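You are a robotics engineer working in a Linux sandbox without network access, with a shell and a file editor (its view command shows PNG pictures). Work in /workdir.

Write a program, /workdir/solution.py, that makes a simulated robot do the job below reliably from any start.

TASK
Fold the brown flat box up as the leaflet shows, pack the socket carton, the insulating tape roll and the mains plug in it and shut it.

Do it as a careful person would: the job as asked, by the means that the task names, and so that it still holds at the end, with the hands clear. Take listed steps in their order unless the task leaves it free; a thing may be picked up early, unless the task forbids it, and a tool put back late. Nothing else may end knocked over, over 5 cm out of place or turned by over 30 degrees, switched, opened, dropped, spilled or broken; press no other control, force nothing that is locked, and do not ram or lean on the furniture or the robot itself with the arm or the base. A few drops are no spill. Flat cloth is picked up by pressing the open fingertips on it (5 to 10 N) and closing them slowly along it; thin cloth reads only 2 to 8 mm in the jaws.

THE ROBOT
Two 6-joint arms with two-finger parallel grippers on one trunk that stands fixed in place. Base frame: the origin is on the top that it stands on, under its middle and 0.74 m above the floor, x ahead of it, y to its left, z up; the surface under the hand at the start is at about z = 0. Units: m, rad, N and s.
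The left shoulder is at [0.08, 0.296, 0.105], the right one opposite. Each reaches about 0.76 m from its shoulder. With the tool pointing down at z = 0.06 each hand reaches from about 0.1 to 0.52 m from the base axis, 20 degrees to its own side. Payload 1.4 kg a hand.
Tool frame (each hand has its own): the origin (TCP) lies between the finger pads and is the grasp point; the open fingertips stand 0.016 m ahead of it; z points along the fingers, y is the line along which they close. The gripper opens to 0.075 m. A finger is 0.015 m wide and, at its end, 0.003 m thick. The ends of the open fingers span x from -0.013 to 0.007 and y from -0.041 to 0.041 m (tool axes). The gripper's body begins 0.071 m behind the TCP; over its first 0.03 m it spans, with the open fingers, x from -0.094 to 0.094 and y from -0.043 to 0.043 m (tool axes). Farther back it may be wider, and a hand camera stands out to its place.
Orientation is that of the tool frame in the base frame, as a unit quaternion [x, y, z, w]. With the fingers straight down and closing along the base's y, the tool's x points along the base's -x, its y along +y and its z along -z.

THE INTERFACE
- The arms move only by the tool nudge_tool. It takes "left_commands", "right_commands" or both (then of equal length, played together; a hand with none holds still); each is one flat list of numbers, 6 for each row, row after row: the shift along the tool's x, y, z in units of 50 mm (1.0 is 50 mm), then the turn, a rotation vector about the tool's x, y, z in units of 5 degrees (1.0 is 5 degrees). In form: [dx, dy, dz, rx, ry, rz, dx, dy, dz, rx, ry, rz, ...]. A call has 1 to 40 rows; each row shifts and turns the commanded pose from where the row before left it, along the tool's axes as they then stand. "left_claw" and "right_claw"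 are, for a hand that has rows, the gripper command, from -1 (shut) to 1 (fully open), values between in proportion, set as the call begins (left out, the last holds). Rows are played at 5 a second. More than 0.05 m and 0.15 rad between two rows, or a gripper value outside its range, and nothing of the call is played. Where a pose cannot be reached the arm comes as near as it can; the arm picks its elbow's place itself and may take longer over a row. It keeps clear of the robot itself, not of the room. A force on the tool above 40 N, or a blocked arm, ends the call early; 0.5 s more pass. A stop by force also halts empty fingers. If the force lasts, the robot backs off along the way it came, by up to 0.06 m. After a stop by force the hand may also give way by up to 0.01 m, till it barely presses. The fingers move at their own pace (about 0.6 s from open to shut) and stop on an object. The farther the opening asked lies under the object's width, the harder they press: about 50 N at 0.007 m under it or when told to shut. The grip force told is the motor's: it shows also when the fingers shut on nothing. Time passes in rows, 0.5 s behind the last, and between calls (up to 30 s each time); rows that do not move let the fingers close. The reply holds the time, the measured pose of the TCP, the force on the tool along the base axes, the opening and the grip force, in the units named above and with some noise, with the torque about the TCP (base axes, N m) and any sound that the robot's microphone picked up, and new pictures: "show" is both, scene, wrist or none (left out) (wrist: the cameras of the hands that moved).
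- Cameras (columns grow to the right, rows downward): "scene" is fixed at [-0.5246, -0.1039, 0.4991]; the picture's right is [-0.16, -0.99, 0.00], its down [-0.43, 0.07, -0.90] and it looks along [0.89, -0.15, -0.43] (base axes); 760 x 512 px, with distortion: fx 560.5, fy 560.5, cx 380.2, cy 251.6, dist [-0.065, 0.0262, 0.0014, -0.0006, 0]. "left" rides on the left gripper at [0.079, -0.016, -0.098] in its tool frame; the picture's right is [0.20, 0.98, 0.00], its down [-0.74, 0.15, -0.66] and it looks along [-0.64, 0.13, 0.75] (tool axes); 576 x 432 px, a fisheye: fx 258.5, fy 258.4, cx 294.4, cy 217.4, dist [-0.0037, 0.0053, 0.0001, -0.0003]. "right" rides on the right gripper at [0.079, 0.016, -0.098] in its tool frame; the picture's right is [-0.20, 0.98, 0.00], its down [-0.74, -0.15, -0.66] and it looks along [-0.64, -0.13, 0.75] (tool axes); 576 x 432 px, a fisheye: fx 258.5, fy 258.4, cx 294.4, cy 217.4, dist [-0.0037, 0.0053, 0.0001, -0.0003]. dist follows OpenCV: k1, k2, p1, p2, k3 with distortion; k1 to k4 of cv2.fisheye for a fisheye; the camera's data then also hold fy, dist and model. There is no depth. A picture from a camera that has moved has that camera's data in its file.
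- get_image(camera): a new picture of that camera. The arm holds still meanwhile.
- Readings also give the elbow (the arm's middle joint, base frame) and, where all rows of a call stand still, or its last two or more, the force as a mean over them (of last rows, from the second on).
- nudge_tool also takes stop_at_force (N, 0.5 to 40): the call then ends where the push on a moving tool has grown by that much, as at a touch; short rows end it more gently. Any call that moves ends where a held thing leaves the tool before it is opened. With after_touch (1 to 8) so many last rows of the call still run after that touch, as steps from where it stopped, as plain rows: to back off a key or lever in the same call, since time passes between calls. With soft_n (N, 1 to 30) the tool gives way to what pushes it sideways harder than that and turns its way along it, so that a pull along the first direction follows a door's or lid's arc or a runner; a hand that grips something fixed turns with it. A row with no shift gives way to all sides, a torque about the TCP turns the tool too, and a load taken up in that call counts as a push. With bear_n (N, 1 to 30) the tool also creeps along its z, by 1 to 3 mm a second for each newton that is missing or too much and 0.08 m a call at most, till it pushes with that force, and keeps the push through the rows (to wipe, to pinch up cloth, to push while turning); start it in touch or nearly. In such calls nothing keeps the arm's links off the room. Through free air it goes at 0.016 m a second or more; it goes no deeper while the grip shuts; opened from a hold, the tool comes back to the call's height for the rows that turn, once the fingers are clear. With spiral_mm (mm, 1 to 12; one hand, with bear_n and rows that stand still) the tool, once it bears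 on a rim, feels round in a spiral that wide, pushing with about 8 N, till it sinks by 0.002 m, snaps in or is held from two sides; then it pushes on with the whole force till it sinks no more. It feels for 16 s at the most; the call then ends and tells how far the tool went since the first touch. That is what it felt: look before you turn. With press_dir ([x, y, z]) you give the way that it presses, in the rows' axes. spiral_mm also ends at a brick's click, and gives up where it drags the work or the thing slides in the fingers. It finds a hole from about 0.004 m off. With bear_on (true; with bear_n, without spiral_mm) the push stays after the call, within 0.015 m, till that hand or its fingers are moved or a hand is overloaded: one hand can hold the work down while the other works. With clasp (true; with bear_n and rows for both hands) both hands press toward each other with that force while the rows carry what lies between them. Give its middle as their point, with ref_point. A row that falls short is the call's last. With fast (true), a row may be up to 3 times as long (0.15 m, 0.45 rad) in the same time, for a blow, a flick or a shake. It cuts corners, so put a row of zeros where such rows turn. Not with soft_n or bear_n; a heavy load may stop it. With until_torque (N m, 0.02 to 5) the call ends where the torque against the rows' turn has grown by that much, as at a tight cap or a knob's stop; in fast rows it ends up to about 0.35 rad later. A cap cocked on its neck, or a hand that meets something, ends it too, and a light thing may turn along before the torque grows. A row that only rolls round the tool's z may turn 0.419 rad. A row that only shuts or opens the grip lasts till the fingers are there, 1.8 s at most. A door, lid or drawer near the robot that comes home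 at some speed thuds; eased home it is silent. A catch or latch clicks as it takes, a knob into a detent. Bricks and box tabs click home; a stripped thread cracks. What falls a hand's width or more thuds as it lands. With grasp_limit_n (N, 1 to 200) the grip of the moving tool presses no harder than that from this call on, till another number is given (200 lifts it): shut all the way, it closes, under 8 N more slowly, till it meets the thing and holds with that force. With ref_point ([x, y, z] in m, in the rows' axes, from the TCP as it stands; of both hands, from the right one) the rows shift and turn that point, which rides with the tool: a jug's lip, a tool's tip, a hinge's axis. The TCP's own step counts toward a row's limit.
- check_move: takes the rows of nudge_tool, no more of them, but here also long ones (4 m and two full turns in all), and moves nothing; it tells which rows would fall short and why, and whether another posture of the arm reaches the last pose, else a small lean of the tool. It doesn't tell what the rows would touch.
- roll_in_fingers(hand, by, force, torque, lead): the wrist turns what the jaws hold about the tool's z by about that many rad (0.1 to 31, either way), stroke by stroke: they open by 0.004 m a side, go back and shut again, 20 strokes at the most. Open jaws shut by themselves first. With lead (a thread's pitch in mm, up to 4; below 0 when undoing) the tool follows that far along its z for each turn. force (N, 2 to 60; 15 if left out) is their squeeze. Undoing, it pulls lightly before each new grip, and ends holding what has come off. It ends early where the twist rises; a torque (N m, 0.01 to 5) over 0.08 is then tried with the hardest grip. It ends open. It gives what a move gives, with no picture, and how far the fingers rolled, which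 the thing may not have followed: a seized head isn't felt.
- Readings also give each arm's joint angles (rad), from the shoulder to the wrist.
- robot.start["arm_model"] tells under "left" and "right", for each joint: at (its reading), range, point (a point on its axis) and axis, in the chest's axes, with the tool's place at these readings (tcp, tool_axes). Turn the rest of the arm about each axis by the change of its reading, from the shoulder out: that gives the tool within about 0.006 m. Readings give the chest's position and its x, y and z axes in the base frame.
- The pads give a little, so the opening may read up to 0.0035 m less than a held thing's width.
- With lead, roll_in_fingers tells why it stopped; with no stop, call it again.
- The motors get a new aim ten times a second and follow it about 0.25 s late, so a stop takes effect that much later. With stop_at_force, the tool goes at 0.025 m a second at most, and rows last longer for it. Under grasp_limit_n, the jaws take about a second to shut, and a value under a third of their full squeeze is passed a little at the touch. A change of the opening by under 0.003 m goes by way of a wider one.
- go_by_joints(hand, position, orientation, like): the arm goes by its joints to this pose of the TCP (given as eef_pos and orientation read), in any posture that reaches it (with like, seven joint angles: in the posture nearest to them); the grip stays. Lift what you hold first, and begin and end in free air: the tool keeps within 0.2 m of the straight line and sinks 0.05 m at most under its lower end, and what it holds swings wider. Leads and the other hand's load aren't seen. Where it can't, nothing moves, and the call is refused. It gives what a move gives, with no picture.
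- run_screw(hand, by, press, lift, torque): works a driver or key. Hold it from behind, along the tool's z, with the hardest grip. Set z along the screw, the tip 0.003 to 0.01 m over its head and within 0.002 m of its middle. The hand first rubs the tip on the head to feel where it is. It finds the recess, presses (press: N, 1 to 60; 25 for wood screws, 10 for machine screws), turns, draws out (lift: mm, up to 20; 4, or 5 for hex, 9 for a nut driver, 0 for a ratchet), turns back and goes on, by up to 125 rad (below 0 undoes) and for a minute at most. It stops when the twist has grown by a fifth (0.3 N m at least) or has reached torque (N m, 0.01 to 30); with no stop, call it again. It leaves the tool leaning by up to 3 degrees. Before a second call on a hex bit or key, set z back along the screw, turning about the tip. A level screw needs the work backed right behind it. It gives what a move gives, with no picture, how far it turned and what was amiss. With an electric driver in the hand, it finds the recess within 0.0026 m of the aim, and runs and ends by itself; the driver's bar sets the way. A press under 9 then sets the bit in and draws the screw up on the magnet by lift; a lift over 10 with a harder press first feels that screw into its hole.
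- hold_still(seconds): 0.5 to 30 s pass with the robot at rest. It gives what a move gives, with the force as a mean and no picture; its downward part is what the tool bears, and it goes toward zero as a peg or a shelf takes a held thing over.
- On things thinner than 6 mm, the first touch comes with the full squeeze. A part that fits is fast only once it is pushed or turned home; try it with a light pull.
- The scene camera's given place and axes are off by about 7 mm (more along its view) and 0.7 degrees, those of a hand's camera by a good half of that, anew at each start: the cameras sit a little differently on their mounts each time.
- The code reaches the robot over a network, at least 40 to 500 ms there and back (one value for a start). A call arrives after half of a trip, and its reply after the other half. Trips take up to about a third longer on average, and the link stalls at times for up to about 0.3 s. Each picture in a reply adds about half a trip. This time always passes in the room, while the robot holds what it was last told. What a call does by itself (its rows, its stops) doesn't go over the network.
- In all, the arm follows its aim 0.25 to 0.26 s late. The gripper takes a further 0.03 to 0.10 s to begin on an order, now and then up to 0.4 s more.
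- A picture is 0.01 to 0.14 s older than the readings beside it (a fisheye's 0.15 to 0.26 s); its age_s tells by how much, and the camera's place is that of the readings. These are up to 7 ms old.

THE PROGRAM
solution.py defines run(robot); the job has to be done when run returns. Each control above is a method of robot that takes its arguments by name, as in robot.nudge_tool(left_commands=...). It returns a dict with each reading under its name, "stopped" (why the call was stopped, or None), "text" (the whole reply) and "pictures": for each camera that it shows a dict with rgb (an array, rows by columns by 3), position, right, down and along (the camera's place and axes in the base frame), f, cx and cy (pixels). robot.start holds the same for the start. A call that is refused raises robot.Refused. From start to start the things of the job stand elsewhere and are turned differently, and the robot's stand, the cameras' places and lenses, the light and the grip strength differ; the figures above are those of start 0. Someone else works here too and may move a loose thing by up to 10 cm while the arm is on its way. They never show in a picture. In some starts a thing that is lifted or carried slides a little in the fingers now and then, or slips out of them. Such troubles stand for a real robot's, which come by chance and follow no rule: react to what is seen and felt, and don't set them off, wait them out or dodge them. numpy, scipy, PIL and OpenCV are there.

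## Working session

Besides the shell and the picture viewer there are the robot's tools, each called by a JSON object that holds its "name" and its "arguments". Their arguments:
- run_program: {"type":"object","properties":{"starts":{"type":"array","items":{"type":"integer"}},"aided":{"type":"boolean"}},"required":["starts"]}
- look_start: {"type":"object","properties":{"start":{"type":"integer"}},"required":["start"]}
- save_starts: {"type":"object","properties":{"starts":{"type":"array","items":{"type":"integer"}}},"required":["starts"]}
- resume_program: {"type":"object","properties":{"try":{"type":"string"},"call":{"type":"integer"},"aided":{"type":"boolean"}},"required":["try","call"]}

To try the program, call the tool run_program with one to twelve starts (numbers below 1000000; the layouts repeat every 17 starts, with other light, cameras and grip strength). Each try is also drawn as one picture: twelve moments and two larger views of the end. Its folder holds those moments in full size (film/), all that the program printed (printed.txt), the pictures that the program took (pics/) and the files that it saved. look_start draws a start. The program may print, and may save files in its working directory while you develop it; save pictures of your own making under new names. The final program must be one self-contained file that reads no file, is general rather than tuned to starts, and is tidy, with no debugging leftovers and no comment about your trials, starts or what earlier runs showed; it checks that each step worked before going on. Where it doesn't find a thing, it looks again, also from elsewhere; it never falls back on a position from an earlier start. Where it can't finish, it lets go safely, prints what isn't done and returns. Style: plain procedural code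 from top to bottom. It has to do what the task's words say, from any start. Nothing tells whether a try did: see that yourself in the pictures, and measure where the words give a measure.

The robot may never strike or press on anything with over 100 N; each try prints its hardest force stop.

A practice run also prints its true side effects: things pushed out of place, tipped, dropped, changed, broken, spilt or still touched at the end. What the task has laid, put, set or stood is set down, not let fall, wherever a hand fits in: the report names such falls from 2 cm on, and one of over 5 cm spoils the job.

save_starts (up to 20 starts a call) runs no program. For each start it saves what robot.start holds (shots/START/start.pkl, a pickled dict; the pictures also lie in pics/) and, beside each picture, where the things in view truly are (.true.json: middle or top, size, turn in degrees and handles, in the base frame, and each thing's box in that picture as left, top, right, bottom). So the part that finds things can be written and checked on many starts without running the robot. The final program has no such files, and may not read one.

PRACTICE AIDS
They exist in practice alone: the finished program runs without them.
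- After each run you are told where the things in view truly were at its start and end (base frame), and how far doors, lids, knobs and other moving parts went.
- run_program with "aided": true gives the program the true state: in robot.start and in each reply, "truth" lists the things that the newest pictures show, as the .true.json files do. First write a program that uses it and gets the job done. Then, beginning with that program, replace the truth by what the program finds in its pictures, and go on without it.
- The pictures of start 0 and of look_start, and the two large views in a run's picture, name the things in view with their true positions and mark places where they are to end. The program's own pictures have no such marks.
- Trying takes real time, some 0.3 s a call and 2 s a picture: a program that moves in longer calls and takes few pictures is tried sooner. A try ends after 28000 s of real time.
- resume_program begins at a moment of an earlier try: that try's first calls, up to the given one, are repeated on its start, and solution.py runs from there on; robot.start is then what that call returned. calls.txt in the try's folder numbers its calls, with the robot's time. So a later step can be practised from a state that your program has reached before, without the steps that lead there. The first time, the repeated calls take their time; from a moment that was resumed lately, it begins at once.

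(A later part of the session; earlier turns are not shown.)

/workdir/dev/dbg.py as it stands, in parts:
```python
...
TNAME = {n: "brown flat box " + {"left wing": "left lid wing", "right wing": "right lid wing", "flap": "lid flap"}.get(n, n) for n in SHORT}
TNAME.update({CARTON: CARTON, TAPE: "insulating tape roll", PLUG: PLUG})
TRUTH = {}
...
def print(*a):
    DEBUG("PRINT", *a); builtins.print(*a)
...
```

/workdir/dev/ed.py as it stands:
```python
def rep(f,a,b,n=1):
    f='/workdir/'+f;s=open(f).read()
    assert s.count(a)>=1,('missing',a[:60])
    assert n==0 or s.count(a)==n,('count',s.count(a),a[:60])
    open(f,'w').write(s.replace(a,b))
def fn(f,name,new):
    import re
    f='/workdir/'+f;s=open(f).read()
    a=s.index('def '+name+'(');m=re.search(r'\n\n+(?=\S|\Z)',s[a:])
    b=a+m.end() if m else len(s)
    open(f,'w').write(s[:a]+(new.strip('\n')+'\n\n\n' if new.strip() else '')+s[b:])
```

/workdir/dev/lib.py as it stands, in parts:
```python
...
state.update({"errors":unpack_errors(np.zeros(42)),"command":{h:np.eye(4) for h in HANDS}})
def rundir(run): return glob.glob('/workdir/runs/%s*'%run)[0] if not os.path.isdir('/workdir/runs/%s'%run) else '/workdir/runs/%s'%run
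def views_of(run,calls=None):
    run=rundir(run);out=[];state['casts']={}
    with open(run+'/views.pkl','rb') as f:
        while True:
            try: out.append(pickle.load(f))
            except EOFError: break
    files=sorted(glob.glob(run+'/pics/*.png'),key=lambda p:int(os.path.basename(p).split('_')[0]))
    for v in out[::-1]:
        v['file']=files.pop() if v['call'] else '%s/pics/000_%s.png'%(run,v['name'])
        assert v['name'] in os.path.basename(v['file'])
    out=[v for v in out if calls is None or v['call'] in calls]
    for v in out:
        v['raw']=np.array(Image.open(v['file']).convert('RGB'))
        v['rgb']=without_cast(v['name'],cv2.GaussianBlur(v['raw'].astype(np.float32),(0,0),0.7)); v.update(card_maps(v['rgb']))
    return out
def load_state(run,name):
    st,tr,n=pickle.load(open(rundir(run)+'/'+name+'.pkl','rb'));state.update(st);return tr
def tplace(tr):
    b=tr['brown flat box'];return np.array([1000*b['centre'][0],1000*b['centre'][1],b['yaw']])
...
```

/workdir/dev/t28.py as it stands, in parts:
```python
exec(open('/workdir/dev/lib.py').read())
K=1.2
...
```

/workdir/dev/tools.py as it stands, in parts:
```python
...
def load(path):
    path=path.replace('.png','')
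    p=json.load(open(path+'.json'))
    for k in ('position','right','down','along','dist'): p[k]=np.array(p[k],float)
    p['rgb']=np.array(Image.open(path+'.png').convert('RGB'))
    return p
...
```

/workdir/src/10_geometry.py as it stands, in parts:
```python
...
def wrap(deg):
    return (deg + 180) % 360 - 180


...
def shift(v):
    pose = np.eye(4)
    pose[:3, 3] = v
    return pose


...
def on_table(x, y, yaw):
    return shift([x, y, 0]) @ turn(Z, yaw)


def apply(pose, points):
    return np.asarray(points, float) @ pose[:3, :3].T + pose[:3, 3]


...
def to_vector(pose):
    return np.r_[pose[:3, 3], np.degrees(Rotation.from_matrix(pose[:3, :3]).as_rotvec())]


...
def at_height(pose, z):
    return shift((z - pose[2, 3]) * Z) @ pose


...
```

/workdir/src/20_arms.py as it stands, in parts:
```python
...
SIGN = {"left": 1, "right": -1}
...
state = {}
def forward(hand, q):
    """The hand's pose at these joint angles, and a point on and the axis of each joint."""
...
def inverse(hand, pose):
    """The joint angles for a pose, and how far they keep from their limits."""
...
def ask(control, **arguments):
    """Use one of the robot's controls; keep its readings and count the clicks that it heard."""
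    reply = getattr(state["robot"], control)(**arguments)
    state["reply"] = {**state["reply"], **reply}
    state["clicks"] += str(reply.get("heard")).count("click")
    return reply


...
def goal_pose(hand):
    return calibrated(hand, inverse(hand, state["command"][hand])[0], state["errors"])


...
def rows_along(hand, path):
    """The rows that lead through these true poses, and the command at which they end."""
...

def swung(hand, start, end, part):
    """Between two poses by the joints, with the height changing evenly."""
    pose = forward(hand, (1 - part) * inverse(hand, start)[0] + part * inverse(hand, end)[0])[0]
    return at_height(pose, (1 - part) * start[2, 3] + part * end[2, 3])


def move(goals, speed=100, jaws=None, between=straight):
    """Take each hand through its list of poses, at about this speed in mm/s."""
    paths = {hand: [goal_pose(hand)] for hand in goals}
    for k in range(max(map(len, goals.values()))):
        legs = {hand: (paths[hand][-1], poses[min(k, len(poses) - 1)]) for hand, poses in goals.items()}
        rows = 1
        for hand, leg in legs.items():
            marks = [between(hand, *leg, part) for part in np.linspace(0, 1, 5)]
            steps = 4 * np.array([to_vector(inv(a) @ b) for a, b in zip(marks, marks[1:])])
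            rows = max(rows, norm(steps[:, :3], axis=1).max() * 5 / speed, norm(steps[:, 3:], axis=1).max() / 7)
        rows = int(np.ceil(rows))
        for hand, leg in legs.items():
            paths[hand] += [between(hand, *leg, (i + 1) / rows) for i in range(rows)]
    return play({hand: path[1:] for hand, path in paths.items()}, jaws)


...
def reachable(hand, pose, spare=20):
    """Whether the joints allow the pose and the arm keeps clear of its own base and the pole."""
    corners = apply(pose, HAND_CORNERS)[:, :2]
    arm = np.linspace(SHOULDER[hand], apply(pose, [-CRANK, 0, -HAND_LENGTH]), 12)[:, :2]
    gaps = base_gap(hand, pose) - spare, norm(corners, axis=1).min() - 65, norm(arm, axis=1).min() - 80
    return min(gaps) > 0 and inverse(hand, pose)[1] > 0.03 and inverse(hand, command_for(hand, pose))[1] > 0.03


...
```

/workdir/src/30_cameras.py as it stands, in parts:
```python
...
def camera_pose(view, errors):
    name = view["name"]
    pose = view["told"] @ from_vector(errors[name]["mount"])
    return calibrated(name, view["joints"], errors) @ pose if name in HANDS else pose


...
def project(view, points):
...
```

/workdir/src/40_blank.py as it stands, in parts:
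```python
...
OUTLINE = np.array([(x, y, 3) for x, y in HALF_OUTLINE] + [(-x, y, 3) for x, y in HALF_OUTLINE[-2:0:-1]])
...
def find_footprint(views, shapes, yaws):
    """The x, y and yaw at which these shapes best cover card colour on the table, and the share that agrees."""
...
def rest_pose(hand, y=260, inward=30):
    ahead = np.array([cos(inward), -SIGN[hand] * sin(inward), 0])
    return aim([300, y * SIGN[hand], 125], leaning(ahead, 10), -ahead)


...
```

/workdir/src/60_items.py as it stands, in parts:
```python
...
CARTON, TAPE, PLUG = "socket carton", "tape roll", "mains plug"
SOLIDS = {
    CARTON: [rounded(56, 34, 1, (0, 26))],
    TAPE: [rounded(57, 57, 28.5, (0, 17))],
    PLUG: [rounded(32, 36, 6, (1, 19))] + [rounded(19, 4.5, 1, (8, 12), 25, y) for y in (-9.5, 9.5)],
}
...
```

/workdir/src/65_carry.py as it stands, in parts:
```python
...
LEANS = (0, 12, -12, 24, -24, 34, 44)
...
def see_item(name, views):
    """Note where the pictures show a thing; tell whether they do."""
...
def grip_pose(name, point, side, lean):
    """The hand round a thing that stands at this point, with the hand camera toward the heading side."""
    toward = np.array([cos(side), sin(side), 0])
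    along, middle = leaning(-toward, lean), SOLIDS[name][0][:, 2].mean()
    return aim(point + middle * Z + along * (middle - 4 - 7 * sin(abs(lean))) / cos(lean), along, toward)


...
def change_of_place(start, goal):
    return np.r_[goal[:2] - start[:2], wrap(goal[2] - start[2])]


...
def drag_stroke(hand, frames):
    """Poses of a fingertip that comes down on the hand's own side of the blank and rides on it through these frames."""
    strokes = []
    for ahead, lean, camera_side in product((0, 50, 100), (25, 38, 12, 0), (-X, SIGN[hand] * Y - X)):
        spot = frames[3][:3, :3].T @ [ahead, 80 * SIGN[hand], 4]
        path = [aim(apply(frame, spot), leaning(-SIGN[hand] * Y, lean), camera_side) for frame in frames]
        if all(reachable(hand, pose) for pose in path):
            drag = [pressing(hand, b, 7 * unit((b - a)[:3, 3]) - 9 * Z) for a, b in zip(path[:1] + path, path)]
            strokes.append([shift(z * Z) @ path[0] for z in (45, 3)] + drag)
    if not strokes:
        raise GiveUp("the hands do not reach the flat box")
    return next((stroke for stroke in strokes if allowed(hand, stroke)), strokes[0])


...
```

```bash
cd /workdir && cat > dev/reg.py <<'E'
exec(open('/workdir/dev/lib.py').read())
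def DEBUG(*a): pass
SC={}
def ITEM(n,s): SC[n]=s
TNM={CARTON:CARTON,TAPE:"insulating tape roll",PLUG:PLUG}
runs={}
for d in sorted(glob.glob('/workdir/runs/'+sys.argv[1])):
    if os.path.exists(d+'/views.pkl') and os.path.exists(d+'/m0.pkl') and len(glob.glob(d+'/m*.pkl'))>1: runs[d.split('start')[1]]=os.path.basename(d)
for r in runs.values():
    log=open(rundir(r)+'/log.txt').read().splitlines()
    n=[int(l.split()[1]) for l in log if l.startswith('  item')]
    if not n: continue
    m=sorted(int(os.path.basename(p)[1:-4]) for p in glob.glob(rundir(r)+'/m*.pkl'))[1]
    load_state(r,'m%d'%m);vs=views_of(r,range(1,n[0]+1));state['items']={}
    tr=vs[-1]['truth']
    if not tr: continue
    p,s=find_footprint(vs[:3],[OUTLINE],range(0,360,3))
    out=r+' blank %.2f %s'%(s,change_of_place(tplace(tr),p).round())
    vs=[dict(v,pose=camera_pose(v,state['errors'])) for v in vs[3:]]
    for name in SOLIDS:
        if see_item(name,vs):
            t=tr.get(TNM[name]);e=state['items'][name]-np.r_[1000*np.array(t['centre'][:2]),t['yaw']] if t else np.zeros(3)
            out+=' | %s %.2f %.0f %.0f'%(name.split()[-1],SC[name],norm(e[:2]),wrap(2*e[2])/2*(name!=TAPE))
        else: out+=' | %s UNSEEN'%name
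    print(out,flush=True)
E
timeout 570 python3 dev/reg.py '0[89]*'
```

```text
082_start10 blank 0.96 [-10.  -4.  -1.] | carton 1.16 12 5 | roll 0.67 10 -0 | plug 1.00 7 3
082_start11 blank 0.81 [-8.  1.  1.] | carton 0.72 1 -1 | roll 0.64 2 0 | plug 1.00 9 -78
090_start12 blank 0.87 [-1. -8. -1.] | carton 1.25 18 4 | roll 0.69 5 0 | plug 0.95 5 5
082_start13 blank 0.94 [16. -5. -2.] | carton 0.98 15 4 | roll 0.62 5 -0 | plug 0.97 7 -2
082_start8 blank 0.84 [ -3. -14.  -1.] | carton 1.20 19 -3 | roll 0.69 2 -0 | plug 0.96 3 1
082_start9 blank 0.86 [-8.  9.  1.] | carton 1.10 5 2 | roll 0.68 7 0 | plug 0.97 3 -1
093_start0 blank 0.92 [21.  1. -1.] | carton 0.71 11 -1 | roll 0.60 24 0 | plug 1.00 20 3
083_start1 blank 0.92 [-4. -4.  2.] | carton 1.31 9 0 | roll 0.67 6 0 | plug 1.00 7 1
083_start14 blank 0.91 [ 8.  0. -2.] | carton 1.07 15 2 | roll 0.68 3 0 | plug 0.98 12 -3
090_start15 blank 0.95 [-7.  8.  1.] | carton 1.56 9 1 | roll 0.62 5 0 | plug 0.92 2 -16
083_start16 blank 0.86 [-6.  7.  0.] | carton 0.57 2 1 | roll 0.35 9 0 | plug 0.91 6 -2
083_start2 blank 0.96 [5. 3. 0.] | carton 1.05 7 4 | roll 0.62 8 0 | plug 1.00 10 7
083_start3 blank 0.67 [10. -3.  1.] | carton 0.80 2 1 | roll 0.68 5 -0 | plug 0.55 1 3
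090_start21 blank 0.94 [-5.  1.  0.] | carton 1.36 4 1 | roll 0.65 7 0 | plug 1.00 3 4
090_start23 blank 0.97 [-15.   2.   0.] | carton 1.12 12 3 | roll 0.66 11 -0 | plug 1.00 5 87
093_start34 blank 0.94 [11.  1. -1.] | carton 0.71 8 -1 | roll 0.70 13 -0 | plug 1.00 12 1
091_start35 blank 0.96 [ 1. -4.  2.] | carton 1.52 16 2 | roll 0.69 6 0 | plug 1.00 7 2
091_start36 blank 0.94 [0. 3. 0.] | carton 1.14 10 3 | roll 0.70 10 0 | plug 0.96 10 -2
091_start37 blank 0.73 [10. -3.  1.] | carton 0.78 0 -1 | roll 0.63 7 0 | plug 0.66 6 -8
091_start39 blank 0.93 [ 6. -7.  0.] | carton 1.19 8 1 | roll 0.68 5 0 | plug 0.97 13 -7
091_start41 blank 0.85 [-3. -7.  0.] | carton 1.05 13 -1 | roll 0.65 9 0 | plug 1.00 16 -7
093_start42 blank 0.79 [-18.  11.  -1.] | carton 1.45 9 -3 | roll 0.62 2 -0 | plug 0.91 8 1
091_start43 blank 0.80 [-13. -11.   1.] | carton 0.99 5 1 | roll 0.66 2 0 | plug 0.95 5 -1
091_start44 blank 0.94 [20.  6. -1.] | carton 1.12 15 5 | roll 0.59 11 0 | plug 1.00 6 3
091_start45 blank 0.84 [-3.  1. -2.] | carton 0.89 4 -4 | roll 0.60 1 0 | plug 0.95 6 -1
093_start51 blank 0.96 [11.  1.  2.] | carton 0.78 10 -2 | roll 0.61 12 -0 | plug 1.00 10 3
```

```bash
cd /workdir && cat > dev/leaf.py <<'E'
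exec(open('/workdir/dev/lib.py').read())
r=sys.argv[1]
files=sorted(glob.glob(rundir(r)+'/pics/*scene*.png'),key=lambda p:int(os.path.basename(p).split('_')[0]))
out=[]
with open(rundir(r)+'/views.pkl','rb') as f:
    while True:
        try: out.append(pickle.load(f))
        except EOFError: break
vs=[v for v in out if v['name']=='scene'];files=files[-len(vs):]
g=lambda f:cv2.imread(f,0)
c=project(vs[0],apply(on_table(650,-154,-52),[[x,-50,130] for x in (-150,-60,60,150)]))
a=g(rundir(r)+'/pics/000_scene.png');last=np.zeros((4,2))
for v,f in zip(vs,files):
    b=g(f);d=last.copy()
    for k,(x,y) in enumerate(c.astype(int)):
        try: _,s,_,p=cv2.minMaxLoc(cv2.matchTemplate(b[y-50:y+50,x-50:x+50],a[y-18:y+18,x-18:x+18],cv2.TM_CCOEFF_NORMED))
        except Exception: continue
        if s>0.8: d[k]=np.array(p)-32
    if np.abs(d-last).max()>0.5: print(v['call'],d.ravel().astype(int))
    last=d
E
for r in 093_start0 093_start34; do echo $r; python3 dev/leaf.py $r; done; ./sec 093_start0 'prepare|pack' 150 | grep -E '^(drag|blank|carry|MARK|   ~|survey)'
```

```text
093_start0
80 [-16  -5 -12  -3   0   0   0   0]
471 [-16  -5 -12  -3  -8  -1   0   0]
093_start34
75 [ 0  0  0  0  6 -1  3 -1]
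233 [0 0 0 0 9 1 7 2]
463 [ 0  0  0  0 10  1  7  2]
472 [0 0 0 0 9 1 7 2]
MARK prepare(0,) 0 t 0.0
blank [ 315. -320. -138.] 0.92 [ 294. -321. -137.]
blank [ 315. -320. -138.] 0.91 [ 294. -321. -137.]
survey 18 views llllllrrrrrrrrrslr
carry socket carton left [  41.3 -106.6    7.9] [-0.5 -0.2 -0.8] 56 off [-0.7 -0.   2.1]
   ~ 55 socket carton [0.055, -0.101, 0.013] -> [0.262, 0.196, 0.048] 13
   ~ 56 socket carton [0.262, 0.196, 0.048] -> [0.236, 0.338, 0.046] 3
   ~ 57 socket carton [0.236, 0.338, 0.046] -> [0.235, 0.339, 0.014] 3
   ~ 73 brown flat box [0.294, -0.321, 0.002] -> [0.266, -0.193, 0.002] 
drag [-12.4 137.3 -55. ] 6
blank [ 255. -200. -174.] 0.86 [ 254.6 -200.2 -175.3]
   ~ 86 brown flat box [0.266, -0.193, 0.002] -> [0.279, -0.097, 0.002] 
drag [ -2.9 114.6 -55. ] 11.0
blank [ 270. -105.  150.] 0.91 [ 269.7 -104.5  148.7]
   ~ 95 brown flat box [0.279, -0.097, 0.002] -> [0.266, -0.021, 0.002] 
drag [-18.3  96.3 -55. ] 16.0
blank [260. -30. 117.] 0.92 [258.4 -28.3 116.7]
   ~ 104 brown flat box [0.266, -0.021, 0.002] -> [0.261, 0.018, 0.002] 
drag [-15.5  46.4 -41.7] 21.0
blank [255.  10.  96.] 0.84 [254.3  10.8  94.7]
drag [-13.4 -26.8 -16.1] 21.750761979596337
blank [245.  -5.  90.] 0.82 [243.9  -4.9  87.7]
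blank [245.  -5.  90.] 0.82 [243.9  -4.9  87.7]
blank [245.  -5.  90.] 0.82 [243.9  -4.9  87.7]
survey 19 views llllllrrrrrrrrrslrllllllllrrrrrrrrslr
MARK pack(0,) 374 t 798.5
   ~ 375 brown flat box [0.318, -0.161, 0.002] -> [0.301, 0.001, 0.003] 1
carry socket carton left [234.5 335.5   4. ] [ 0.  0. -1.] 34 off [ 1.5  0.5 -0.6]
   ~ 394 socket carton [0.235, 0.34, 0.013] -> [0.291, 0.25, 0.062] 
   ~ 395 socket carton [0.291, 0.25, 0.062] -> [0.302, 0.058, 0.07] 1
   ~ 396 socket carton [0.302, 0.058, 0.07] -> [0.302, 0.059, 0.016] 
carry tape roll right [ 514.6 -603.9    6.8] [ 0.3 -0.2 -0.9] 57 off [-3.3  0.7 -2.1]
   ~ 414 insulating tape roll [0.526, -0.588, 0.009] -> [0.443, -0.089, 0.061] 1
   ~ 415 insulating tape roll [0.443, -0.089, 0.061] -> [0.301, 0.001, 0.068] 1
   ~ 417 insulating tape roll [0.299, 0.003, 0.068] -> [0.301, 0.006, 0.018] 1
carry mains plug right [ 583.2 -366.2    6.8] [ 0.4 -0.2 -0.9] 36 off [-0.7  2.3 -0. ]
   ~ 435 mains plug [0.586, -0.345, 0.011] -> [0.44, -0.11, 0.062] 1
   ~ 436 mains plug [0.44, -0.11, 0.062] -> [0.293, -0.053, 0.07] 
   ~ 437 mains plug [0.293, -0.053, 0.07] -> [0.293, -0.051, 0.017] 
```

```bash
cd /workdir && cat > /tmp/p.py <<'E'
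exec(open('/workdir/dev/ed.py').read())
fn('src/20_arms.py','swung','''
def swung(hand, start, end, part):
    """Between two poses by the joints, with the height changing evenly and without swinging out far ahead."""
    pose = forward(hand, (1 - part) * inverse(hand, start)[0] + part * inverse(hand, end)[0])[0]
    x, y, z = (1 - part) * start[:3, 3] + part * end[:3, 3]
    straightness = np.clip((pose[0, 3] - 300) / 100, 0, 1)
    return at_height(shift(straightness * ((max(x, 300), y, z) - pose[:3, 3])) @ pose, z)
''')
rep('src/20_arms.py','''np.linspace(0, 1, 5)]
            steps = 4 * np''','''np.linspace(0, 1, 11)]
            steps = 10 * np''')
fn('src/20_arms.py','allowed','''
def allowed(hand, poses, fault="fall short"):
    """Whether the robot's own check lets the hand swing through these poses without this fault."""
    legs = zip([goal_pose(hand)] + poses, poses)
    rows, _ = rows_along(hand, [swung(hand, *leg, part) for leg in legs for part in (0.25, 0.5, 0.75, 1)])
    with suppress(state["robot"].Refused):
        return fault not in ask("check_move", **{hand + "_commands": rows})["text"]
    return False
''')
rep('src/65_carry.py','allowed(hand, stroke))','''allowed(hand, stroke, "robot's body"))''')
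E
python3 /tmp/p.py; cat > /tmp/a.py <<'E'
exec(open('/workdir/dev/lib.py').read())
rng=np.random.default_rng(0)
P=[]
def play(paths,jaws=None): P.append(paths);return True
def rnd(h):
    while True:
        p=grip_pose(CARTON,np.array([rng.uniform(-50,650),rng.uniform(-700,700),70]),rng.uniform(0,360),rng.choice(LEANS))
        if reachable(h,p) and SIGN[h]*p[1,3]>-250: return p
worst=[];bad=0;t=time.time()
for k in range(600):
    h='left';a=rnd(h) if k%2 else rest_pose(h);b=rnd(h)
    state['command'][h]=a;move({h:[b]},190,None,swung);path=[a]+P[-1][h]
    st=np.array([to_vector(inv(x)@y) for x,y in zip(path,path[1:])]);worst.append([norm(st[:,:3],axis=1).max(),norm(st[:,3:],axis=1).max(),min(inverse(h,p)[1] for p in path),len(path)])
w=np.array(worst);print(w.max(0),np.sort(w[:,2])[:12],(time.time()-t)/600)
E
python3 /tmp/a.py; tail -12 src/20_arms.py
```

```text
[50.57  7.04  1.01 56.  ] [0.01 0.02 0.03 0.03 0.03 0.03 0.03 0.04 0.04 0.04 0.04 0.04] 0.01212730089823405
    return min(gaps) > 0 and inverse(hand, pose)[1] > 0.03 and inverse(hand, command_for(hand, pose))[1] > 0.03


def allowed(hand, poses, fault="fall short"):
    """Whether the robot's own check lets the hand swing through these poses without this fault."""
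    legs = zip([goal_pose(hand)] + poses, poses)
    rows, _ = rows_along(hand, [swung(hand, *leg, part) for leg in legs for part in (0.25, 0.5, 0.75, 1)])
    with suppress(state["robot"].Refused):
        return fault not in ask("check_move", **{hand + "_commands": rows})["text"]
    return False
```

```bash
cd /workdir && sed -i 's/np.linspace(0, 1, 11)\]/np.linspace(0, 1, 21)]/; s/steps = 10 \* np/steps = 20 * np/' src/20_arms.py && sed -i 's/range(600)/range(3000)/' /tmp/a.py && python3 /tmp/a.py && ./mk dev/e3.py
```

```text
[44.1   7.    1.01 95.  ] [-0.09 -0.06 -0.03 -0.02  0.01  0.01  0.01  0.02  0.02  0.03  0.03  0.03] 0.07259970506032308
```

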